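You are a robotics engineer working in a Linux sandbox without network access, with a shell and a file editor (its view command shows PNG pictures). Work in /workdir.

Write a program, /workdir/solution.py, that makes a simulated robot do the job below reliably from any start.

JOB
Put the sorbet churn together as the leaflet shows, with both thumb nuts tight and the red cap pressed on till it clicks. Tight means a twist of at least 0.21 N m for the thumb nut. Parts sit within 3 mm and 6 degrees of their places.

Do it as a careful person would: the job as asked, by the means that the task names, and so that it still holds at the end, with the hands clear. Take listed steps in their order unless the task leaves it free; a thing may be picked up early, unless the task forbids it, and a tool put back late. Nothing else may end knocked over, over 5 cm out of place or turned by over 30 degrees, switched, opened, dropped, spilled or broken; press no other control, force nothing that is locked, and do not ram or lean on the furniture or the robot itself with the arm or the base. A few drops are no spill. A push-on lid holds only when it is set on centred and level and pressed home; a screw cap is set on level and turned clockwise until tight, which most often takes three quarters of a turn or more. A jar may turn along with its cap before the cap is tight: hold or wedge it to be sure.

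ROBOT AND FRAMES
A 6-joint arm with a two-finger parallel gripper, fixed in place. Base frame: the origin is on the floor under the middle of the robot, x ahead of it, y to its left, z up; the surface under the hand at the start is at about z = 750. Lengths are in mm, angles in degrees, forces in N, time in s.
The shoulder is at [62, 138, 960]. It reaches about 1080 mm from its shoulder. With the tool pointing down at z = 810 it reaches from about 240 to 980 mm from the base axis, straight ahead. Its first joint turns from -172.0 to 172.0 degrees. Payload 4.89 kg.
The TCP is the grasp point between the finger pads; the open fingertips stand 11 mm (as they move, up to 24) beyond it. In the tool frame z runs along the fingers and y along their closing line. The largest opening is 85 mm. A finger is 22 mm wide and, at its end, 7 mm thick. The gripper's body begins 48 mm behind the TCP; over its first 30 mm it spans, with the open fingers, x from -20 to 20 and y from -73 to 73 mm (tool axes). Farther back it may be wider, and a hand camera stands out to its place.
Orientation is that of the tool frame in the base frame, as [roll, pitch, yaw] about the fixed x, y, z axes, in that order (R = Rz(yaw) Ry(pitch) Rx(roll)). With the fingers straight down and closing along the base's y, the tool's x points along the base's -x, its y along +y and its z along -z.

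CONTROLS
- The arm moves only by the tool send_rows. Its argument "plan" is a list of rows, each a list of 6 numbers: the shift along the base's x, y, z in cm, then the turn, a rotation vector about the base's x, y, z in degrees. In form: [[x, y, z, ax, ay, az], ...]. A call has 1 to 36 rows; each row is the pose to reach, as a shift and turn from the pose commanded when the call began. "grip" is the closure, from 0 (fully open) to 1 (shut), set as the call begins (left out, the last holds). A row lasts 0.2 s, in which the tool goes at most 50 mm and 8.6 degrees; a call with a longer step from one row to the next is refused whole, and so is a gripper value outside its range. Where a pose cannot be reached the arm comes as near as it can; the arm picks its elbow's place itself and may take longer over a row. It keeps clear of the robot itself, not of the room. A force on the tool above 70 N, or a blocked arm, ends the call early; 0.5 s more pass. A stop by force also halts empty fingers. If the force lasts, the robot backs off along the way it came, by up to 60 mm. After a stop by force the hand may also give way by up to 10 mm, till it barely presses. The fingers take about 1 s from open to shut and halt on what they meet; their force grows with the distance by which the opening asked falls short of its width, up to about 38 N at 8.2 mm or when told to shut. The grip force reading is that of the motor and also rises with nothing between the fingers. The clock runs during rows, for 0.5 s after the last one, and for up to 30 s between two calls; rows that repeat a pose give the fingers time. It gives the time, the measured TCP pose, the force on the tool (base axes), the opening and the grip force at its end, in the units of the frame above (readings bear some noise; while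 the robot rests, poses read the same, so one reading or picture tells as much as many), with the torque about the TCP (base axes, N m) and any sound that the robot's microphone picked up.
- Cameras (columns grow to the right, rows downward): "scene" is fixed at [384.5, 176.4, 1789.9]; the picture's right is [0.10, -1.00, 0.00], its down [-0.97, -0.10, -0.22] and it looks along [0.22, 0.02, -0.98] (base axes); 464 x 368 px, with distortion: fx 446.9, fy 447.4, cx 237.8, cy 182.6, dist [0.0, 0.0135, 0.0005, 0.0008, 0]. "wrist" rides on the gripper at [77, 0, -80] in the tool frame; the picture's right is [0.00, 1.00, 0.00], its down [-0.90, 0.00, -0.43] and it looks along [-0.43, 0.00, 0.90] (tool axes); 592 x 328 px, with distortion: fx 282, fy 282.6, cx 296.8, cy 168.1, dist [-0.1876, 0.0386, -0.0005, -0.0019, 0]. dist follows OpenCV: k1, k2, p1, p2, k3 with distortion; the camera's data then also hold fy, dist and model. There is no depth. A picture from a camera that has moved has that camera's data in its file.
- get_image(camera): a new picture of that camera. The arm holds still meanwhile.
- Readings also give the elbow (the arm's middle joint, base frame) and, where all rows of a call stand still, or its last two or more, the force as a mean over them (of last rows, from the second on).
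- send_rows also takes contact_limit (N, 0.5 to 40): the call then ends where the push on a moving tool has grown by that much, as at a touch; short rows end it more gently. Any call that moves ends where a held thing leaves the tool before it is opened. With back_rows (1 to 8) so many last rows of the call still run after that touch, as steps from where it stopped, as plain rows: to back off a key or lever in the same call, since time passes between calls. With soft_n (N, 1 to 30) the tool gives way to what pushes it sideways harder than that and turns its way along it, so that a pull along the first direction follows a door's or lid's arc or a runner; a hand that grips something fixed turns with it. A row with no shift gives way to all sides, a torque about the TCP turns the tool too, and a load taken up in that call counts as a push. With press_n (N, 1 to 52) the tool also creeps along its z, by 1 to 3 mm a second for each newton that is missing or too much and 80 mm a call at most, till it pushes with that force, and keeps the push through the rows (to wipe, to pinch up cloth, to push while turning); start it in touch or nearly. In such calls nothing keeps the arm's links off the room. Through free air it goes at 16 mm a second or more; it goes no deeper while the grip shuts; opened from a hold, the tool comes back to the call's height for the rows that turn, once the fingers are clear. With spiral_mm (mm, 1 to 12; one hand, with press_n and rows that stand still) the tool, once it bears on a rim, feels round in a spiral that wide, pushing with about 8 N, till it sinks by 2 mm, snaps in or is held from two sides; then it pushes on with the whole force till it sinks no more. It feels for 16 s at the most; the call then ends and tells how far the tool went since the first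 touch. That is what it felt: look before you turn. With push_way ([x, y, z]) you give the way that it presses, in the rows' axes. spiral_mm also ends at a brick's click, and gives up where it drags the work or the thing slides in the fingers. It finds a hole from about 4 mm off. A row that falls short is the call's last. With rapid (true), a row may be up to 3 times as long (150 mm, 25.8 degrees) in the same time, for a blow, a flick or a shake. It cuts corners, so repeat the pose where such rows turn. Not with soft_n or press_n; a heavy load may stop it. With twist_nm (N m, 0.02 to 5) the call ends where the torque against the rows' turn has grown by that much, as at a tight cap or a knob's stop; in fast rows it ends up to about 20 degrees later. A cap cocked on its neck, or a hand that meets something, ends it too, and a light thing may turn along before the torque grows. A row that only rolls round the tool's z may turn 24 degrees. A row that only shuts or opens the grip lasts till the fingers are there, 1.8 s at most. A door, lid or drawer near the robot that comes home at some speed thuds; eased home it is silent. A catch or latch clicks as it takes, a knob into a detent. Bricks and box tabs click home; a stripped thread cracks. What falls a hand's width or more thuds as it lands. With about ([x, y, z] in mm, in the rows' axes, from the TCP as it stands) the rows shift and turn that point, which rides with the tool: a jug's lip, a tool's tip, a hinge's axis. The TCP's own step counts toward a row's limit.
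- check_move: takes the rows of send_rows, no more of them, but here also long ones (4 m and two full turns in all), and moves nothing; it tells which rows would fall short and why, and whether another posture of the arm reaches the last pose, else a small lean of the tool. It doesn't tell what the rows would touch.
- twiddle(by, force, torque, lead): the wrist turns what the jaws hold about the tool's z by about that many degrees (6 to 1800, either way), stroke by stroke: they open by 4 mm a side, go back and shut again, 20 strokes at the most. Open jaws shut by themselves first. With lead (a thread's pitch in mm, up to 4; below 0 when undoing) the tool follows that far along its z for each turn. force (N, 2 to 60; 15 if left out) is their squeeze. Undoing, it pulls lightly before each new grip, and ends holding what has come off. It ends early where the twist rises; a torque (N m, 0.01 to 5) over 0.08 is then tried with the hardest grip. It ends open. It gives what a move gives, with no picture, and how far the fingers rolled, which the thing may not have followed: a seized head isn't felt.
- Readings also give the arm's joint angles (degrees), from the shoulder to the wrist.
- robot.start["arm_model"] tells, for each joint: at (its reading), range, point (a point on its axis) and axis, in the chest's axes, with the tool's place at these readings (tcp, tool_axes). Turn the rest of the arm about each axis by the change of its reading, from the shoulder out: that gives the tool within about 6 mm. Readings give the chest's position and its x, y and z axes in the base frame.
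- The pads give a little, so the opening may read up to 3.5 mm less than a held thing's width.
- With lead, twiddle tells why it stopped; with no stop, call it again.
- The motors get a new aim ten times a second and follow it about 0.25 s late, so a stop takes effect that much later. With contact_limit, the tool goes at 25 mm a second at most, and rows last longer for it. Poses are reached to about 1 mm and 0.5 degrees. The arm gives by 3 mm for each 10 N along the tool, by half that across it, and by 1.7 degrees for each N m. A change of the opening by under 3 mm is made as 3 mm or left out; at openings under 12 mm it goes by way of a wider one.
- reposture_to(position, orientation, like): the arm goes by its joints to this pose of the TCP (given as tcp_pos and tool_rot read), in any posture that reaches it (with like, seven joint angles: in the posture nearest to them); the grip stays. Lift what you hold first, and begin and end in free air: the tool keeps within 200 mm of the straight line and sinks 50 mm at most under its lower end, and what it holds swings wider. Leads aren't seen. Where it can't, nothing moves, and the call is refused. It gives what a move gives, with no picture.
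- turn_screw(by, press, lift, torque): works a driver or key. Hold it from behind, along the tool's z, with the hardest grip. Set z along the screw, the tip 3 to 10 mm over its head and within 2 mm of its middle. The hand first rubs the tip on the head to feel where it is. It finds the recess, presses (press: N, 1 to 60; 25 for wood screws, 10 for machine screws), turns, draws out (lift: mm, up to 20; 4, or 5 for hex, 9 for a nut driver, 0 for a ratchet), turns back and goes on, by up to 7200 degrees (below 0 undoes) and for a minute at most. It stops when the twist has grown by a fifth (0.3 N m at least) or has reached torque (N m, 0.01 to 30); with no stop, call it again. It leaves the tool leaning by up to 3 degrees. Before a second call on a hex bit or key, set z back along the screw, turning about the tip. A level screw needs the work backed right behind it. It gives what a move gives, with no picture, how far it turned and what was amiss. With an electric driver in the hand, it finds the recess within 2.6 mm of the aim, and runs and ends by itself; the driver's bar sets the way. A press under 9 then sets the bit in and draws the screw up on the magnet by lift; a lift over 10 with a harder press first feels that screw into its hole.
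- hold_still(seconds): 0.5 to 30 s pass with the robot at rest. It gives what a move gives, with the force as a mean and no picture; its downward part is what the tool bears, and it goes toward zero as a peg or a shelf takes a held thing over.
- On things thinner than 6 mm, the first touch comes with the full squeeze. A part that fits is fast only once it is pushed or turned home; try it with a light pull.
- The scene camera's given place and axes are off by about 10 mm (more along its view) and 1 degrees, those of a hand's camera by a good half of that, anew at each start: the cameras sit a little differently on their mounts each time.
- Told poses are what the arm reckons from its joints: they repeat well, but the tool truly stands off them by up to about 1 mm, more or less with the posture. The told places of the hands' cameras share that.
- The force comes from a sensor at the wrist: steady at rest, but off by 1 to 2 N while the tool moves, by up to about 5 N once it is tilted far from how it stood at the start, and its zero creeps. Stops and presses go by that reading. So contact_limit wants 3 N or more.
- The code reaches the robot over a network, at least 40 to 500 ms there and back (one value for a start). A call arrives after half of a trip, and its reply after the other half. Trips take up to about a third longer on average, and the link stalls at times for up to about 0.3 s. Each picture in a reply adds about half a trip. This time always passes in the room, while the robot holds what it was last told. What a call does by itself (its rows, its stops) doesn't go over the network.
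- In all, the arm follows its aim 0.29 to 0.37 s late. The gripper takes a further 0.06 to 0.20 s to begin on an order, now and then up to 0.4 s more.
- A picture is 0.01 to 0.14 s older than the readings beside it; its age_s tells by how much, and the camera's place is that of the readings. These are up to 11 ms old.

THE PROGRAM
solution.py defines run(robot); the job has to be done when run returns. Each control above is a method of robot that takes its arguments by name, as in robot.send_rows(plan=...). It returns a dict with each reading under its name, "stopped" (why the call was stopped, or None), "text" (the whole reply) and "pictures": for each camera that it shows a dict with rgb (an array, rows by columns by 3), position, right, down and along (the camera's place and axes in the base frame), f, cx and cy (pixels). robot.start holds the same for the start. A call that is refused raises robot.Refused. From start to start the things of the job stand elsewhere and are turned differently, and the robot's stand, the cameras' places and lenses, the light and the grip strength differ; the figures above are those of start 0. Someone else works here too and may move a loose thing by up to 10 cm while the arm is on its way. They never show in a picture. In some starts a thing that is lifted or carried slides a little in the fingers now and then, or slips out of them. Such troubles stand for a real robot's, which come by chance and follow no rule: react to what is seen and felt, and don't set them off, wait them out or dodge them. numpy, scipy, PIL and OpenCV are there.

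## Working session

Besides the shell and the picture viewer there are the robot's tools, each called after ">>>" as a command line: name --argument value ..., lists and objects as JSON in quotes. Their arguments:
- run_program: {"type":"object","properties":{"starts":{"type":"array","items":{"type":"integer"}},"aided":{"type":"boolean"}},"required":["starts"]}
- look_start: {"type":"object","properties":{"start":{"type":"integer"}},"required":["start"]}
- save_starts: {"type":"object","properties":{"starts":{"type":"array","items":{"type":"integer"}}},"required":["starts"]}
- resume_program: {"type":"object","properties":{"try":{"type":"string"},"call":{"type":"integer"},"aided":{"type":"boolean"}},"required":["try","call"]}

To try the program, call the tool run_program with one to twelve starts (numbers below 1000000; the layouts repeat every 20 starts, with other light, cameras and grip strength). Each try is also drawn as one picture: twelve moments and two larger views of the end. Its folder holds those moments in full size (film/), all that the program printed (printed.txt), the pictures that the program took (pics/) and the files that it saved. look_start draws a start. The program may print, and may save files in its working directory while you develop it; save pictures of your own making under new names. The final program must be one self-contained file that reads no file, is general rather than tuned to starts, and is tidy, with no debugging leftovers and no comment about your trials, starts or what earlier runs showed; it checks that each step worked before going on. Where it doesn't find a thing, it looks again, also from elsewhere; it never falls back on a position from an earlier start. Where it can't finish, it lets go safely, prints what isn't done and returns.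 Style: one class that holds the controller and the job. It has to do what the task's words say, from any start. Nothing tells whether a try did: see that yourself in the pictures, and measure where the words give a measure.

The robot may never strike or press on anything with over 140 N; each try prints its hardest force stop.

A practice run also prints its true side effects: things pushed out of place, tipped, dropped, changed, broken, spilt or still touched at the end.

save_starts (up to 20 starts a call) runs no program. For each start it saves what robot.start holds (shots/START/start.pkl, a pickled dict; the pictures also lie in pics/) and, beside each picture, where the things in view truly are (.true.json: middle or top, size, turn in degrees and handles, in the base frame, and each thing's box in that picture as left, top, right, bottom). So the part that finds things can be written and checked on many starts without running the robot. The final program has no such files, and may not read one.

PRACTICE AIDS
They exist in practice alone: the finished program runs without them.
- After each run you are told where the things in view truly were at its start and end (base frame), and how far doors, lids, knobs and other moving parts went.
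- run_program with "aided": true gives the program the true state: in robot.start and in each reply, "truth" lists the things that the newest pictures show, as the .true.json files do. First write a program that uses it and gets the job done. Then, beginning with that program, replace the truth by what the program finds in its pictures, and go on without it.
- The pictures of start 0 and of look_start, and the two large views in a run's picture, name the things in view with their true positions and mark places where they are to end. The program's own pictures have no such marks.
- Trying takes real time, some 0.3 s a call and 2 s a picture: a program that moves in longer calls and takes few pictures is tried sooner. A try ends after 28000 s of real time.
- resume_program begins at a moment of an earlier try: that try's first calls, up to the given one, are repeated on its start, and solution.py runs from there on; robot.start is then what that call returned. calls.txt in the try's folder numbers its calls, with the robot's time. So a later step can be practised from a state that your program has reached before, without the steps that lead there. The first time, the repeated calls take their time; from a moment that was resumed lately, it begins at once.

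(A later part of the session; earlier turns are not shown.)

```bash
cd /workdir/dev; cat head.py kin.py models.py
```

```text
from contextlib import suppress
from functools import lru_cache, partial
from itertools import islice, product
from types import SimpleNamespace

import cv2
import numpy as np
from numpy.linalg import inv
from scipy.optimize import least_squares
from scipy.signal import fftconvolve
from scipy.spatial import Delaunay
from scipy.spatial.distance import cdist
from scipy.spatial.transform import Rotation
def turn(axis, degrees):
    """The pose of a turn about the x, y or z axis."""
    pose = np.eye(4)
    i, j = {"x": (1, 2), "y": (2, 0), "z": (0, 1)}[axis]
    c, s = np.cos(np.radians(degrees)), np.sin(np.radians(degrees))
    pose[i, i], pose[i, j], pose[j, i], pose[j, j] = c, -s, s, c
    return pose


def shift(x=0.0, y=0.0, z=0.0):
    pose = np.eye(4)
    pose[:3, 3] = x, y, z
    return pose


def nudge(six):
    """The pose of a shift (mm) and a rotation vector (degrees)."""
    pose = shift(*six[:3])
    pose[:3, :3] = Rotation.from_rotvec(six[3:], degrees=True).as_matrix()
    return pose


def between(start, end):
    """The shift and rotation vector, in the base's axes, that lead from one pose to another."""
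    spin = Rotation.from_matrix(end[:3, :3] @ start[:3, :3].T).as_rotvec(degrees=True)
    return np.r_[end[:3, 3] - start[:3, 3], spin]


def moved(pose, six):
    """A pose after a shift and a turn about its own origin, both in the base's axes."""
    result = shift(*(pose[:3, 3] + six[:3]))
    result[:3, :3] = nudge(six)[:3, :3] @ pose[:3, :3]
    return result


def apply(pose, points):
    return np.asarray(points, float) @ pose[:3, :3].T + pose[:3, 3]


def yaw_of(pose):
    return np.degrees(np.arctan2(pose[1, 0], pose[0, 0]))


def wrap(degrees, period=360.0):
    return (degrees + period / 2) % period - period / 2


DOWN = turn("y", 180)
ROOT = shift(60, 0, 960)
UPPER_ARM, FOREARM, WRIST, SIDE, HAND = 425.0, 392.0, 100.0, 134.0, 242.1
JOINT_RANGE = np.array([[-160, 160], [-60, 105], [16, 150], [-55, 260], [15, 165], [-168, 168]])


def links(joints):
    """The frames of shoulder, elbow, first wrist joint, second wrist joint and tool."""
    shoulder = ROOT @ turn("z", joints[0]) @ turn("y", joints[1])
    elbow = shoulder @ shift(z=UPPER_ARM) @ turn("y", joints[2])
    pitch = elbow @ shift(z=FOREARM) @ turn("y", -joints[3])
    roll = pitch @ shift(WRIST, SIDE) @ turn("x", 90 - joints[4])
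    return shoulder, elbow, pitch, roll, roll @ shift(z=-HAND) @ turn("z", -joints[5]) @ DOWN


def joints_for(tool, slack=0.0):
    """The joint angles of the elbow-up posture for a tool pose, or None out of reach."""
    x, y, z = apply(tool, (0, 0, -HAND)) - ROOT[:3, 3]
    radius = np.hypot(x, y)
    if radius < 2 * SIDE:
        return None
    pan = np.degrees(np.arctan2(y, x) - np.arcsin(SIDE / radius))
    m = turn("z", -pan) @ tool @ DOWN
    pitch, roll, spin = np.arctan2(m[0, 2], m[2, 2]), np.arcsin(-m[1, 2]), np.arctan2(m[1, 0], m[1, 1])
    out, up = np.sqrt(radius ** 2 - SIDE ** 2) - WRIST * np.cos(pitch), z + WRIST * np.sin(pitch)
    cosine = (out ** 2 + up ** 2 - UPPER_ARM ** 2 - FOREARM ** 2) / (2 * UPPER_ARM * FOREARM)
    if abs(cosine) > 1:
        return None
    bend = np.arccos(cosine)
    lean = np.arctan2(out, up) - np.arctan2(FOREARM * np.sin(bend), UPPER_ARM + FOREARM * cosine)
    joints = np.r_[pan, np.degrees([lean, bend, lean + bend - pitch, np.pi / 2 - roll, -spin])]
    return joints if np.all((joints + slack > JOINT_RANGE[:, 0]) & (joints - slack < JOINT_RANGE[:, 1])) else None
def ring(radius, x=0.0, corners=32, phase=0.0):
    angles = np.radians(phase + np.arange(corners) * 360 / corners)
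    return np.c_[x + radius * np.cos(angles), radius * np.sin(angles)]


def oblong(x0, x1, half_width):
    return np.array([[x0, -half_width], [x1, -half_width], [x1, half_width], [x0, half_width]], float)


def square(side):
    return oblong(-side / 2, side / 2, side / 2)


def teeth(count, flank, phase):
    """A gear's outline from its flank, given as (radius, half thickness) from root to tip."""
    tooth = [(r, -half, 0) for r, half in flank] + [(r, half, 0) for r, half in flank[::-1]]
    return np.vstack([apply(turn("z", phase + k * 360 / count), tooth)[:, :2] for k in range(count)])


def contour(outline, z, spacing=1.5):
    """Points on a level outline, as rows of place and direction."""
    sides = np.roll(outline, -1, axis=0) - outline
    lengths = np.linalg.norm(sides, axis=1)
    rows = []
    for start, side, length in zip(outline, sides, lengths):
        count = max(1, int(length / spacing))
        rows += [(*(start + side * (k + 0.5) / count), z, *side / length, 0) for k in range(count)]
    return np.array(rows)


def circle(radius, z, x=0.0):
    corners = int(np.clip(4 * radius, 16, 96))
    return contour(ring(radius / np.cos(np.pi / corners), x, corners), z, np.inf)


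def uprights(corners, z0, z1):
    """Points on upright edges, as rows of place and direction."""
    heights = np.linspace(z0, z1, int(np.clip((z1 - z0) / 1.5, 3, 30)) + 2)[1:-1]
    return np.array([(x, y, z, 0, 0, 1) for x, y in corners for z in heights], float)


def prism(outline, z0, z1):
    """A convex upright solid, with its corners and its faces (rows of outward normal and offset)."""
    sides = np.roll(outline, -1, axis=0) - outline
    normals = np.c_[sides[:, 1], -sides[:, 0]] / np.linalg.norm(sides, axis=1)[:, None]
    walls = np.c_[normals, np.zeros(len(outline)), np.sum(normals * outline, axis=1)]
    return SimpleNamespace(faces=np.vstack([walls, [0, 0, -1, -z0], [0, 0, 1, z1]]),
                           corners=np.array([(x, y, z) for x, y in outline for z in (z0, z1)], float))


def placed(solid, pose):
    normals = solid.faces[:, :3] @ pose[:3, :3].T
    return SimpleNamespace(faces=np.c_[normals, solid.faces[:, 3] + normals @ pose[:3, 3]], corners=apply(pose, solid.corners))


def drum(radius, z0, z1, x=0.0):
    return prism(ring(radius, x, 20), z0, z1)


def tube(inner, outer, z0, z1):
    inside, outside = ring(inner, corners=10), ring(outer / np.cos(np.pi / 14), corners=10)
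    return [prism(np.array([inside[k - 1], outside[k - 1], outside[k], inside[k]]), z0, z1) for k in range(10)]


def rod(radius, z0, z1, x=0.0):
    return radius, z1 - z0, shift(x, 0, z0)


def outlines(cylinder, eye):
    """The two edges that a rod shows from a place, none if it is seen end on."""
    radius, length, foot = cylinder
    x, y, z = apply(inv(foot), eye)
    if np.hypot(x, y) < radius + 0.12 * abs(z):
        return np.zeros((0, 6))
    angles = np.arctan2(y, x) + np.array([-1, 1]) * np.arccos(radius / np.hypot(x, y))
    return placed_edges(uprights(radius * np.c_[np.cos(angles), np.sin(angles)], 0, length), foot)


def placed_edges(edges, pose):
    return np.c_[apply(pose, edges[:, :3]), edges[:, 3:] @ pose[:3, :3].T]


def dots(colour, z, places):
    return colour, np.c_[places, np.full(len(places), z)]


def model(edges, solids, rods=(), colours=(), symmetry=0):
    """A part in its own frame, foot at the origin.

    edges are its sharp edges, rods the cylinders whose outlines depend on the view, solids what hides
    things, colours the points of known colour, and symmetry the least turn that leaves it looking the
    same (0 if it is round). Its level edges serve to spot it on the table.
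    """
    edges, size = np.vstack(edges), max(np.linalg.norm(solid.corners, axis=1).max() for solid in solids)
    return SimpleNamespace(edges=edges, level=edges[(edges[:, 5] == 0) & (edges[:, 2] > 0)], solids=solids, rods=rods,
                           colours=colours, symmetry=symmetry, size=size)


def combined(members, symmetry=180):
    """One model of parts that are given as (model, pose)."""
    return model([placed_edges(part.edges, pose) for part, pose in members],
                 [placed(solid, pose) for part, pose in members for solid in part.solids],
                 [(radius, length, pose @ foot) for part, pose in members for radius, length, foot in part.rods],
                 [(colour, apply(pose, points)) for part, pose in members for colour, points in part.colours], symmetry)


def upright(kind):
    return kind.split(" ", 1)[1] if kind in RESTS else kind


def lying(kind, colours):
    """The model of a part that has fallen over and come to rest on its side."""
    part = combined([(MODELS[upright(kind)], RESTS[kind])], 360)
    edges = np.vstack([part.edges] + [outlines(cylinder, (0, 0, 1000)) for cylinder in part.rods])
    part.level, part.colours = edges[(np.abs(edges[:, 5]) < 0.6) & (edges[:, 2] > 0.15 * edges[:, 2].max())], colours
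    part.level[:, 2] = 4 * np.round(part.level[:, 2] / 4)
    return part


STUD_X, PIN_X, HANDLE_X, PITCH = 88.0, 44.6, 55.0, 1.0
LEAFLET_SLANT = 0.715
LEAFLET_UP = np.array([LEAFLET_SLANT, 1, 0]) / np.hypot(LEAFLET_SLANT, 1)
BRACKETS = oblong(74.7, 100, 13), oblong(-100, -74.7, 13)
PADDLES = oblong(5, 36.1, 1.6), oblong(-36.1, -5, 1.6)
PADDLES += tuple(paddle @ turn("z", 90)[:2, :2] for paddle in PADDLES)
LARGE_TEETH = teeth(24, [(26.8, 2.05), (29.4, 1.75), (31.95, 0.7)], 0)
SMALL_TEETH = teeth(12, [(12.1, 1.7), (14.8, 1.7), (17.1, 0.6)], 15)

MODELS = {
    "pail": model(
        [circle(74.9, 105), circle(66.8, 105)] + [contour(b, 124) for b in BRACKETS],
        [drum(66, 0, 45), drum(71, 45, 80)] + tube(68, 74, 80, 105) + [prism(b, 120, 124) for b in BRACKETS]
        + [prism(oblong(x - 2, x + 2, 13), 72, 120) for x in (78, -78)] + [drum(3, 124, 157, x) for x in (STUD_X, -STUD_X)],
        [rod(3, 125, 155, x) for x in (STUD_X, -STUD_X)],
        [dots("wood", 105, ring(71)), dots("green", 124, np.vstack([ring(8, x, 8) for x in (STUD_X, -STUD_X)]))], 180),
    "canister": model(
        [circle(40, 100), circle(38.4, 100), circle(40, 2)], [drum(40, 0, 100)], [rod(40, 3, 97)],
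        [dots("grey", 100, ring(30)), dots("grey", 50, ring(20))]),
    "dasher": model(
        [contour(p, 80) for p in PADDLES] + [uprights(np.vstack([p[np.hypot(*p.T) > 30] for p in PADDLES]), 0, 80),
                                             contour(square(6.5), 143, 0.8), uprights(square(6.6), 123, 143)],
        [prism(p, 0, 80) for p in PADDLES] + [drum(5, 0, 123), prism(square(6.6), 123, 143), drum(2.3, 143, 151)],
        [rod(5, 82, 122), rod(2.3, 143, 150)],
        [dots("grey", 80, ring(20)), dots("busy", 40, ring(18))], 90),
    "lid": model(
        [circle(43, 10), circle(13, 23.5), circle(5.7, 23.8)],
        [drum(37, 0, 7), drum(43, 7, 10), drum(13, 10, 23.6)], [rod(12.9, 11, 23)],
        [dots("blue", 10, np.vstack([ring(24), ring(38)]))]),
    "bridge": model(
        [contour(oblong(-103, 103, 18), 15.8, 3), contour(oblong(-103, 103, 18), 9, 6), circle(5.7, 16),
         circle(3.45, 16, STUD_X), circle(3.45, 16, -STUD_X)],
        [prism(oblong(-103, 103, 18), 8.9, 15.9), drum(3.1, 16, 46, PIN_X)], [rod(3.1, 17, 42, PIN_X)],
        [dots("green", 16, contour(oblong(-98, 98, 13), 16, 10)[:, :2])], 360),
    "nut": model(
        [contour(ring(14.05, corners=12), 15.3), contour(ring(13.9, corners=12), 5.5), circle(3.15, 15.8)],
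        [drum(8, 0, 5.5), prism(ring(14, corners=12), 5.5, 15.4)], [rod(13.6, 6, 15)],
        [dots("black", 16, np.vstack([ring(7, corners=8), ring(11, corners=16)]))], 30),
    "large gear": model(
        [contour(LARGE_TEETH, 8), contour(LARGE_TEETH, 0.5), circle(12, 19.6), contour(square(7.5), 20, 0.6)],
        [drum(28, 0, 8), drum(12, 8, 19.7)], [rod(11.8, 9, 19)],
        [dots("brass", 8, np.vstack([ring(18), ring(24)]))], 90),
    "cap": model(
        [circle(9, 11.9), circle(8.75, 0.3)], [drum(8.9, 0, 12.2)], [rod(8.8, 1, 11)],
        [dots("red", 12, np.vstack([ring(3, corners=4), ring(6, corners=12)]))]),
    "small gear": model(
        [contour(SMALL_TEETH, 8), contour(SMALL_TEETH, 0.3), circle(10, 35.9), contour(square(9.75), 55.6, 0.8),
         uprights(square(9.8), 36, 55)],
        [drum(13.5, 0, 8), drum(10, 8, 36), prism(square(9.8), 36, 55.7)], [rod(9.9, 9, 35)],
        [dots("busy", 8, ring(13, corners=12)), dots("grey", 36, ring(7, corners=12)), dots("busy", 36, ring(7))], 90),
    "crank": model(
        [circle(12.25, 16.5), circle(12.2, 0), contour(square(10.5), 17, 0.8), contour(oblong(8, 63.5, 7), 5.5),
         contour(oblong(8, 63.5, 6.8), 0.3)],
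        [drum(12.3, 0, 16.6), prism(oblong(8, 63.5, 6.9), 0, 5.6), drum(7, 7, 24, HANDLE_X), drum(10, 24, 43, HANDLE_X)],
        [rod(12.15, 1, 15), rod(10, 30, 40, HANDLE_X)],
        [dots("green", 16, ring(9.5, corners=12)), dots("green", 6, [(x, 0) for x in range(16, 40, 3)]),
         dots("wood", 42, ring(5, HANDLE_X, 10))], 360),
    "leaflet": model(
        [np.array([(LEAFLET_SLANT * y, y, z, *LEAFLET_UP) for y in range(10, 260, 6) for z in (-210, 210)]),
         np.array([(LEAFLET_SLANT * 2, 2, z, 0, 0, 1) for z in range(-205, 206, 10)])],
        [prism(np.array([[0.0, 0], [200, 0], [LEAFLET_SLANT * 265, 265]]), -210, 210)]),
}
RESTS = {"fallen canister": shift(-50, 0, 40) @ turn("y", 90),
         "fallen dasher": shift(-60, 0, 26.7) @ turn("y", 90) @ turn("z", 45),
         "balanced dasher": shift(-60, 0, 36.1) @ turn("y", 90),
         "fallen bridge": turn("x", -116.4) @ shift(0, -18, -15.9),
         "fallen small gear": shift(-25, 0, 18) @ turn("y", 104.2),
         "left-lying crank": shift(z=10.4) @ turn("y", 85.6) @ turn("z", -85.7) @ shift(-HANDLE_X, 0, -32),
         "right-lying crank": shift(z=10.4) @ turn("y", 85.6) @ turn("z", 85.7) @ shift(-HANDLE_X, 0, -32)}
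MODELS.update({kind: lying(kind, colours) for kind, colours in {
    "fallen canister": [dots("grey", 78, oblong(-30, 30, 10))],
    "fallen dasher": [dots("busy", 40, ring(14, -20)), dots("grey", 32, [(x, 0) for x in range(25, 60, 3)])],
    "balanced dasher": [dots("busy", 50, ring(14, -20)), dots("grey", 41, [(x, 0) for x in range(25, 60, 3)])],
    "fallen bridge": [dots("green", 33.5, [(x, 12.9) for x in range(-95, 96, 5)])],
    "fallen small gear": [dots("busy", 20, list(product((-22, -18), range(-15, 16, 5)))),
                          dots("busy", 10, list(product(range(10, 29, 3), (-5, 0, 5)))), dots("grey", 22, ring(4, corners=12))],
    "left-lying crank": [dots("green", 23, ring(5, -24, 12) + (0, 55)), dots("wood", 19, ring(5, corners=12))],
    "right-lying crank": [dots("green", 23, ring(5, -24, 12) - (0, 55)), dots("wood", 19, ring(5, corners=12))],
}.items()})


def fingertip(opening):
    """How far the fingertips stand beyond the TCP."""
    return np.sqrt(57.1 ** 2 - (opening / 2 - 4.9) ** 2) - 32


def fingers(opening):
    """The solids of both fingers in the tool frame."""
    y, z = opening / 2, fingertip(opening)
    boxes = [(11.5, y, y + 8, z - 38, z), (9, y + 7, y + 15, z - 45, z - 8), (18, y, y + 32, z - 62, z - 33),
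             (20, 0, 73, -80, -48)]
    return [prism(side * np.array([[-half, y0], [half, y0], [half, y1], [-half, y1]]), z0, z1)
            for half, y0, y1, z0, z1 in boxes for side in (1, -1)]
```

```bash
cd /workdir/dev; cat vision.py detect.py
```

```text
def project(lens, points):
    """The pixels of points in the camera's frame; those outside the lens's field fall far off."""
    k1, k2, p1, p2, k3 = lens["dist"]
    depth = np.maximum(points[..., 2], 1.0)
    x, y = points[..., 0] / depth, points[..., 1] / depth
    r2 = x * x + y * y
    radial = np.where(r2 < 3.5, 1 + r2 * (k1 + r2 * (k2 + r2 * k3)), 5.0)
    u = x * radial + 2 * p1 * x * y + p2 * (r2 + 2 * x * x)
    v = y * radial + 2 * p2 * x * y + p1 * (r2 + 2 * y * y)
    return np.stack([lens["f"] * u + lens["cx"], lens["fy"] * v + lens["cy"]], -1)


def sample(image, pixels):
    """The image at a two-dimensional array of pixels."""
    return cv2.remap(image, pixels.astype(np.float32), None, cv2.INTER_LINEAR, borderMode=cv2.BORDER_REPLICATE)


def in_frame(view, pixels, margin=3):
    size = np.array(view.rgb.shape[1::-1])
    return np.all((pixels > margin) & (pixels < size - 1 - margin), axis=-1)


def opponents(rgb):
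    """Brightness and two colour differences, the latter stressed since shadows leave them alone."""
    mix = np.array([[0.3, 0.5, 0.2], [0.9, -0.9, 0.0], [0.45, 0.45, -0.9]], np.float32)
    return rgb @ mix.T


def edge_field(rgb):
    """The direction of edges as cosine and sine of twice its angle, fading out where they are weak."""
    image = opponents(cv2.GaussianBlur(rgb, (0, 0), 0.7))
    gx, gy = cv2.Sobel(image, cv2.CV_32F, 1, 0) / 8, cv2.Sobel(image, cv2.CV_32F, 0, 1) / 8
    xx, yy, xy = (gx * gx).sum(-1), (gy * gy).sum(-1), (gx * gy).sum(-1)
    floor = 3 * np.median(xx + yy) + (0.025 * image[..., 0] + 0.5) ** 2
    return np.dstack([xx - yy, 2 * xy]) / (xx + yy + floor)[..., None]


def camera_pose(picture):
    pose = shift(*picture["position"])
    axes = np.stack([picture["right"], picture["down"], picture["along"]], axis=1)
    pose[:3, :3] = Rotation.from_matrix(axes).as_matrix()
    return pose


def make_view(picture, tool, hand, gains):
    """A picture of the wrist camera; hand lists the solids that ride along in front of it."""
    rgb = (picture["rgb"] * gains).astype(np.float32)
    return SimpleNamespace(rgb=rgb, lens=picture, tool=tool, hand=hand, edges=edge_field(rgb), signal=opponents(rgb))


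def hidden(points, eye, solids, margin):
    """Which points the solids, grown by the margin, hide from the eye."""
    result = np.zeros(len(points), bool)
    for solid in solids:
        room = solid.faces[:, 3] + margin - points @ solid.faces[:, :3].T
        rate = (eye - points) @ solid.faces[:, :3].T + 1e-9
        enter = np.where(rate < 0, room / rate, 0).max(axis=1)
        leave = np.where(rate > 0, room / rate, 1).min(axis=1)
        result |= enter < leave
    return result


def unhidden(points, pose, view, mount, others):
    """Which points of a part at this pose neither the fingers nor other parts hide."""
    camera = view.tool @ mount
    seen = in_frame(view, project(view.lens, apply(inv(camera) @ pose, points)))
    for solids, place, margin in [(view.hand, view.tool, 0.8)] + [(MODELS[n].solids, p, -0.5) for n, p in others]:
        seen &= ~hidden(apply(inv(place) @ pose, points), apply(inv(place), camera[:3, 3]), solids, margin)
    return seen


def visible_edges(part, pose, view, mount, others):
    """The points on a part's edges that a view shows, and the normals of these edges in the picture."""
    to_camera = inv(view.tool @ mount) @ pose
    eye = inv(to_camera)[:3, 3]
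    edges = np.vstack([part.edges] + [outlines(cylinder, eye) for cylinder in part.rods])
    seen = ~hidden(edges[:, :3], eye, part.solids, -0.2) & unhidden(edges[:, :3], pose, view, mount, others)
    points, directions = edges[seen, :3], edges[seen, 3:]
    along = project(view.lens, apply(to_camera, points + directions)) - project(view.lens, apply(to_camera, points))
    length = np.linalg.norm(along, axis=1)
    long_enough = length > 0.15 * np.median(length) if len(length) else length > 0
    return points[long_enough], (along[:, ::-1] * (1, -1) / (length[:, None] + 1e-9))[long_enough]


def search(part, poses, offsets, views, mount, others=(), blur=1.0, reluctance=0.003):
    """Of these poses, each shifted by each offset, the one whose edges match best.

    Where the pictures leave it open, the first pose and no offset are preferred.
    """
    fields = [cv2.GaussianBlur(view.edges, (0, 0), blur) if blur else view.edges for view in views]
    best = (-1.0, poses[0])
    for pose in poses:
        total, count = np.zeros(len(offsets)), 10
        for view, field in zip(views, fields):
            points, normals = visible_edges(part, pose, view, mount, others)
            if len(points):
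                to_camera = inv(view.tool @ mount)
                spots = apply(to_camera @ pose, points) + (offsets @ to_camera[:3, :3].T)[:, None]
                doubled = np.c_[normals[:, 0] ** 2 - normals[:, 1] ** 2, 2 * normals[:, 0] * normals[:, 1]]
                total += np.einsum("knc,nc->k", sample(field, project(view.lens, spots)), doubled)
                count += len(points)
        score = total / count - reluctance * (np.linalg.norm(offsets, axis=1) + np.linalg.norm(between(poses[0], pose)[3:]))
        if score.max() > best[0]:
            best = (score.max(), shift(*offsets[score.argmax()]) @ pose)
    return best[1]


def nearest_edges(view, pixels, normals, reach):
    """How far along each normal the picture's edge lies, in pixels, and how clear it is (0 to 1)."""
    steps = np.arange(-2 * reach - 1, 2 * reach + 1.1, 0.5)
    line = pixels[:, None] + normals[:, None] * steps[:, None]
    aside = (normals[:, ::-1] * (1, -1))[:, None]
    profile = sum(sample(view.signal, line + k * aside) for k in (-1, 0, 1)) / 3
    slope = np.linalg.norm(profile[:, 3:] - profile[:, :-3], axis=2) / 1.5
    steps = steps[:-3] + 0.75
    left, middle, right = slope[:, :-2], slope[:, 1:-1], slope[:, 2:]
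    merit = np.where((middle >= left) & (middle > right), middle, 0) * np.exp(-0.5 * (steps[1:-1] / reach) ** 2)
    at = np.arange(len(pixels)), merit.argmax(axis=1)
    fraction = (left[at] - right[at]) / np.minimum(left[at] - 2 * middle[at] + right[at], -1e-6) / 2
    floor = 0.04 * profile[..., 0].mean(axis=1) + 2
    return steps[1:-1][at[1]] + 0.5 * np.clip(fraction, -0.5, 0.5), merit[at] ** 2 / (merit[at] ** 2 + floor ** 2)


def fit(items, views, mount, others=(), mount_spread=(0,) * 6):
    """Fits the poses of parts, and with mount_spread the camera's mount too, to the edges in the views.

    Each item is (model, pose, spread); a spread tells how far the pose may be off along and about its own
    axes (mm, degrees). Returns the poses, the mount, and for each part the share of its edges found in place.
    """
    scale = np.array([spread for _, _, spread in items] + [mount_spread], float)
    state, shares = np.zeros(scale.shape), np.zeros(len(items))
    for reach in (2.5, 2.0, 1.5, 1.2, 1.0, 1.0):
        rows, gaps, weights, clarity, owners = [], [], [], [], []
        for (k, (part, start, _)), view in product(enumerate(items), views):
            def pixels_at(state):
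                to_camera = inv(view.tool @ mount @ nudge(state[-1] * scale[-1])) @ start @ nudge(state[k] * scale[k])
                return project(view.lens, apply(to_camera, points))

            points, normals = visible_edges(part, start @ nudge(state[k] * scale[k]), view, mount @ nudge(state[-1] * scale[-1]),
                                            [(name, pose) for name, pose in others if pose is not start])
            if len(points):
                pixels, slopes = pixels_at(state), np.zeros((len(points), *state.shape))
                for owner, axis in product((k, -1), range(6)):
                    if scale[owner, axis]:
                        trial = state.copy()
                        trial[owner, axis] += 0.01
                        slopes[:, owner, axis] = np.sum((pixels_at(trial) - pixels) * normals, axis=1) / 0.01
                gap, clear = nearest_edges(view, pixels, normals, reach)
                rows.append(slopes.reshape(len(points), -1))
                gaps.append(gap)
                weights.append(clear * min(1.0, 60 / len(points)))
                clarity.append(clear)
                owners.append(np.full(len(points), k))
        if not rows:
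            break
        rows, gaps, weights, clarity, owners = (np.concatenate(pieces) for pieces in (rows, gaps, weights, clarity, owners))
        step = np.zeros(state.size)
        for _ in range(4):
            weighted = rows.T * weights / (1 + ((gaps - rows @ step) / (0.5 * reach)) ** 2)
            step = np.linalg.solve(weighted @ rows + np.eye(state.size), weighted @ gaps - state.ravel())
        state += step.reshape(state.shape)
        in_place = clarity * (np.abs(gaps - rows @ step) < 0.8)
        shares = np.bincount(owners, in_place, len(items)) / (np.bincount(owners, minlength=len(items)) + 10)
    changes = [nudge(six) for six in state * scale]
    return [start @ change for (_, start, _), change in zip(items, changes)], mount @ changes[-1], shares


def refine(part, pose, spread, views, mount, others=()):
    """One part's fitted pose, and the share of its edges found in place."""
    poses, _, shares = fit([(part, pose, np.multiply(spread, (1, 1, 1, 1, 1, part.symmetry > 0)))], views, mount, others)
    return poses[0], shares[0]
TABLE_Z = 750.0
HUES = {"wood": (0.28, -0.37, 0.13), "green": (-0.53, -0.26, 0.22), "blue": (-0.51, 0.3, 0.2),
        "brass": (0.23, -0.9, 0.25), "red": (1.02, -0.07, 0.4), "grey": (-0.03, 0.01, 0.12)}


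def white_balance(views, mount):
    """The gains of red, green and blue that make the middle of the table look grey in the views."""
    table, colours = np.array(list(product(range(520, 800, 8), range(0, 480, 8), [TABLE_Z]))), []
    for view in views:
        pixels = project(view.lens, apply(inv(view.tool @ mount), table))
        colours.append(sample(view.rgb, pixels[None])[0, in_frame(view, pixels)])
    colour = np.median(np.vstack(colours), axis=0) + 1
    return colour[1] / colour


def likeness(colour, rgb, level):
    """How well pixels fit a named colour (0 to 1) in a picture of this general brightness."""
    if colour == "busy":
        return cv2.GaussianBlur(np.linalg.norm(edge_field(rgb), axis=2), (0, 0), 1.5)
    logs = np.log(rgb + 12)
    red, blue, width = HUES.get(colour, HUES["grey"])
    off = (logs[..., 0] - logs[..., 1] - red) ** 2 + (logs[..., 2] - logs[..., 1] - blue) ** 2
    fit = np.exp(-0.5 * off / width ** 2)
    if colour == "black":
        fit *= np.clip((np.log(level + 12) - logs[..., 1] - 0.2) / 0.35, 0, 1)
    return fit


def colour_match(part, pose, views, mount, others=()):
    """The mean fit of a part's colours at this pose."""
    fits = []
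    for view in views:
        to_camera = inv(view.tool @ mount) @ pose
        for colour, points in part.colours:
            seen = unhidden(points, pose, view, mount, others) & ~hidden(points, inv(to_camera)[:3, 3], part.solids, -1.5)
            if colour != "busy" and seen.any():
                pixels = project(view.lens, apply(to_camera, points[seen]))
                fits += list(likeness(colour, sample(view.rgb, pixels[None]), np.median(view.rgb))[0])
    return np.sum(fits) / (len(fits) + 2)


def uncovered(view, mount, others):
    """A mask of the pixels that show neither the fingers nor the given parts."""
    mask = np.ones(view.rgb.shape[:2], np.float32)
    for solids, pose in [(view.hand, view.tool)] + [(MODELS[name].solids, pose) for name, pose in others]:
        for solid in solids:
            a, b = solid.corners[:, None, None], solid.corners[None, :, None]
            filled = (a + (b - a) * np.linspace(0, 1, 5 if len(a) > 8 else 20)[:, None]).reshape(-1, 3)
            points = apply(inv(view.tool @ mount) @ pose, filled)
            points = points[np.hypot(points[:, 0], points[:, 1]) < 1.85 * points[:, 2]]
            if len(points) > 2:
                cv2.fillConvexPoly(mask, cv2.convexHull(project(view.lens, points).round().astype(np.int32)), 0)
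    mask[[0, -1]] = mask[:, [0, -1]] = 0
    return cv2.erode(mask, np.ones((5, 5)))


def candidates(part, views, mount, others, count=4, cell=2.0):
    """The likeliest poses of a part that stands on the table, from level maps merged over the views."""
    grid = np.mgrid[330:1130:cell, -350:850:cell].transpose(1, 2, 0).astype(np.float32)
    masks = [uncovered(view, mount, others) for view in views]

    def merged(z, feature):
        points = np.dstack([grid, np.full(grid.shape[:2], TABLE_Z + z, np.float32)])
        total, weights = 0.0, 0.15
        for view, mask in zip(views, masks):
            inside = apply(inv(view.tool @ mount), points).astype(np.float32)
            pixels = project(view.lens, inside)
            weight = (sample(mask, pixels) * np.clip(350 / np.linalg.norm(inside, axis=2), 0, 1.2) ** 2)[..., None]
            total = total + weight * np.atleast_3d(feature(sample(view.rgb, pixels), np.median(view.rgb)))
            weights = weights + weight
        return total / weights

    level, edge_terms, colour_terms = part.level, [], []
    for z in set(level[:, 2]):
        layer = cv2.GaussianBlur(merged(z, lambda rgb, _: edge_field(rgb)), (0, 0), 0.6)
        rows = level[level[:, 2] == z]
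        edge_terms.append((layer[..., 0] + 1j * layer[..., 1], rows[:, 0] + 1j * rows[:, 1], rows[:, 3] + 1j * rows[:, 4]))
    for colour, points in part.colours:
        colour_terms.append((merged(points[0, 2], partial(likeness, colour))[..., 0], points[:, 0] + 1j * points[:, 1]))

    def score(turns, gather):
        """The match, averaged over turns that are given as complex factors."""
        edges = sum(gather(layer, np.outer(turns, places), np.outer(turns, ways) ** 2) for layer, places, ways in edge_terms)
        colours = sum(gather(layer, np.outer(turns, places), 1 / len(places)) for layer, places in colour_terms)
        return (edges / len(level) / len(turns) + 0.1) * (colours / len(colour_terms) / len(turns)) ** 2

    def steps(places):
        return np.round(np.stack([places.real.ravel(), places.imag.ravel()]) / cell).astype(int)

    def everywhere(layer, places, weights):
        half = np.abs(steps(places)).max()
        kernel = np.zeros((2 * half + 1,) * 2, complex)
        np.add.at(kernel, tuple(half - steps(places)), np.ravel(weights))
        return fftconvolve(layer, kernel, "same").real

    def at_likely(layer, places, weights):
        cells = np.ravel_multi_index(likely[:, :, None] + steps(places)[:, None], layer.shape, mode="clip")
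        return np.sum(layer.ravel()[cells] * np.ravel(weights), axis=1).real

    yaws = np.arange(0, max(part.symmetry, 1), np.degrees(3 / np.hypot(level[:, 0], level[:, 1]).max()))
    turns = np.exp(1j * np.radians(yaws))
    overall = score(turns, everywhere)
    likely = np.array(np.unravel_index(np.argsort(-overall, axis=None)[:1500], overall.shape))
    scores = np.array([score([one], at_likely) for one in turns])
    spots, best, poses = grid[tuple(likely)], scores.max(axis=0), []
    while len(poses) < count and best.max() > 0:
        k = best.argmax()
        poses.append(shift(*spots[k], TABLE_Z) @ turn("z", yaws[scores[:, k].argmax()]))
        best[np.linalg.norm(spots - spots[k], axis=1) < 22] = 0
    return poses


def offset_grid(reach, step):
    return np.array([(x, y, 0.0) for x in np.arange(-reach, reach + 1e-6, step) for y in np.arange(-reach, reach + 1e-6, step)])


def settle_pose(part, pose, views, mount, others, reach, swing):
    """The best pose on the same level within reach (mm) and swing (degrees), with its edge and colour match."""
    size = np.hypot(part.edges[:, 0], part.edges[:, 1]).max()
    step = min(np.degrees(1.2 / size), 4.0)
    half = round(min(swing, part.symmetry / 2) / step)
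    poses = [pose @ turn("z", k * step) for k in sorted(range(-half, half + 1), key=abs)]
    pose = search(part, poses, offset_grid(reach, 1.0), views, mount, others)
    pose, share = refine(part, pose, (2, 2, 0, 0, 0, 4), views, mount, others)
    return pose, share, colour_match(part, pose, views, mount, others)


def mouth_first(pose, views, mount, others):
    """The pose of the fallen canister with x toward its mouth, which looks uneven while its bottom looks even."""
    disc = np.vstack([np.c_[ring(radius, corners=radius), np.zeros(radius)] for radius in (10, 20, 31)])

    def unevenness(end):
        face, total = end @ shift(50, 0, 40) @ turn("y", 90), 0.0
        for view in views:
            eye, seen = apply(inv(face), (view.tool @ mount)[:3, 3]), unhidden(disc, face, view, mount, others)
            facing = eye[2] / np.linalg.norm(eye)
            if facing > 0.2 and seen.mean() > 0.5:
                pixels = project(view.lens, apply(inv(view.tool @ mount) @ face, disc[seen]))
                brightness = sample(cv2.GaussianBlur(view.signal[..., 0], (0, 0), 1), pixels[None])
                total += facing ** 2 * np.log(brightness.std() / brightness.mean() / 0.09 + 0.01)
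        return total

    return max(pose, pose @ turn("z", 180), key=unevenness)


def feature_rays(views):
    """For pairs of views, the rays in the camera's frame of the spots that look alike in both."""
    sift, found, pairs = cv2.SIFT_create(contrastThreshold=0.02, enable_precise_upscale=True), [], []
    for view in views:
        spots, looks = sift.detectAndCompute(view.signal[..., 0].astype(np.uint8), None)
        if len(spots) < 5:
            continue
        lens = view.lens
        matrix = np.array([[lens["f"], 0, lens["cx"]], [0, lens["fy"], lens["cy"]], [0, 0, 1]])
        flat = cv2.undistortPointsIter(np.array([[spot.pt] for spot in spots]), matrix, np.array(lens["dist"], float),
                                       None, None, (cv2.TERM_CRITERIA_COUNT, 20, 0))[:, 0]
        rays = np.c_[flat, np.ones(len(flat))] / np.sqrt(1 + np.sum(flat ** 2, axis=1))[:, None]
        for other, other_rays, other_looks in found:
            alike = np.array([(a.queryIdx, a.trainIdx) for a, b in cv2.BFMatcher().knnMatch(looks, other_looks, 2)
                              if a.distance < 0.75 * b.distance])
            if len(alike) and np.linalg.norm(between(view.tool, other.tool)[:3]) > 40:
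                pairs.append((view, rays[alike[:, 0]], other, other_rays[alike[:, 1]]))
        found.append((view, rays, looks))
    return pairs


def crossings(pairs, mount):
    """Where the paired rays come nearest, and by what angle (radians) they miss each other."""
    points, misses = [], []
    for view, rays, other, other_rays in pairs:
        first, second = view.tool @ mount, other.tool @ mount
        a, b, base = rays @ first[:3, :3].T, other_rays @ second[:3, :3].T, second[:3, 3] - first[:3, 3]
        across, plane_a, plane_b = np.cross(a, b), np.cross(base, a), np.cross(base, b)
        points.append(first[:3, 3] + a * (np.sum(plane_b * across, 1) / (np.sum(across ** 2, 1) + 1e-12))[:, None])
        misses.append(across @ base / np.sqrt(np.sum(plane_a ** 2 + plane_b ** 2, 1)))
    return np.vstack(points), np.concatenate(misses)


def rough_mount(pairs, told):
    """The camera's mount that makes the paired rays meet. Its place along the tool cannot be told this way."""
    def mount(five):
        return moved(told, np.insert(five, 2, 0))

    def residuals(five):
        return np.r_[300 * crossings(pairs, mount(five))[1], five / (12, 12, 2, 2, 2)]

    five = np.zeros(5)
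    for scale in (3.0, 1.0, 0.5):
        five = least_squares(residuals, five, loss="cauchy", f_scale=scale).x
    return mount(five)


def find_leaflet(pairs, views, mount):
    """The pose of the leaflet, the slanted face that holds most of the matched spots; or None."""
    points, misses = crossings(pairs, mount)
    points = points[(np.abs(misses) < 0.005) & (points[:, 2] > TABLE_Z + 8) & (points[:, 2] < TABLE_Z + 270)]
    most, pose = 20, None
    for yaw in np.arange(-45, 45.1, 0.5):
        local = apply(turn("z", -yaw), points)
        feet = local[:, 0] - LEAFLET_SLANT * (local[:, 2] - TABLE_Z)
        close = np.abs(feet[:, None] - feet) < 5
        if len(points) and close.sum(axis=1).max() > most:
            on = close[close.sum(axis=1).argmax()]
            most, pose = on.sum(), turn("z", yaw) @ shift(np.median(feet[on]), np.median(local[on, 1]), TABLE_Z) @ turn("x", 90)
    if pose is None:
        return None
    offsets = np.array([(x, 0, z) for x in np.arange(-12, 12.1, 2) for z in np.arange(-160, 160.1, 2)]) @ pose[:3, :3].T
    return search(MODELS["leaflet"], [pose @ turn("y", a) for a in np.arange(-3, 3.1, 0.75)], offsets, views, mount, (), 1.5, 0)
```

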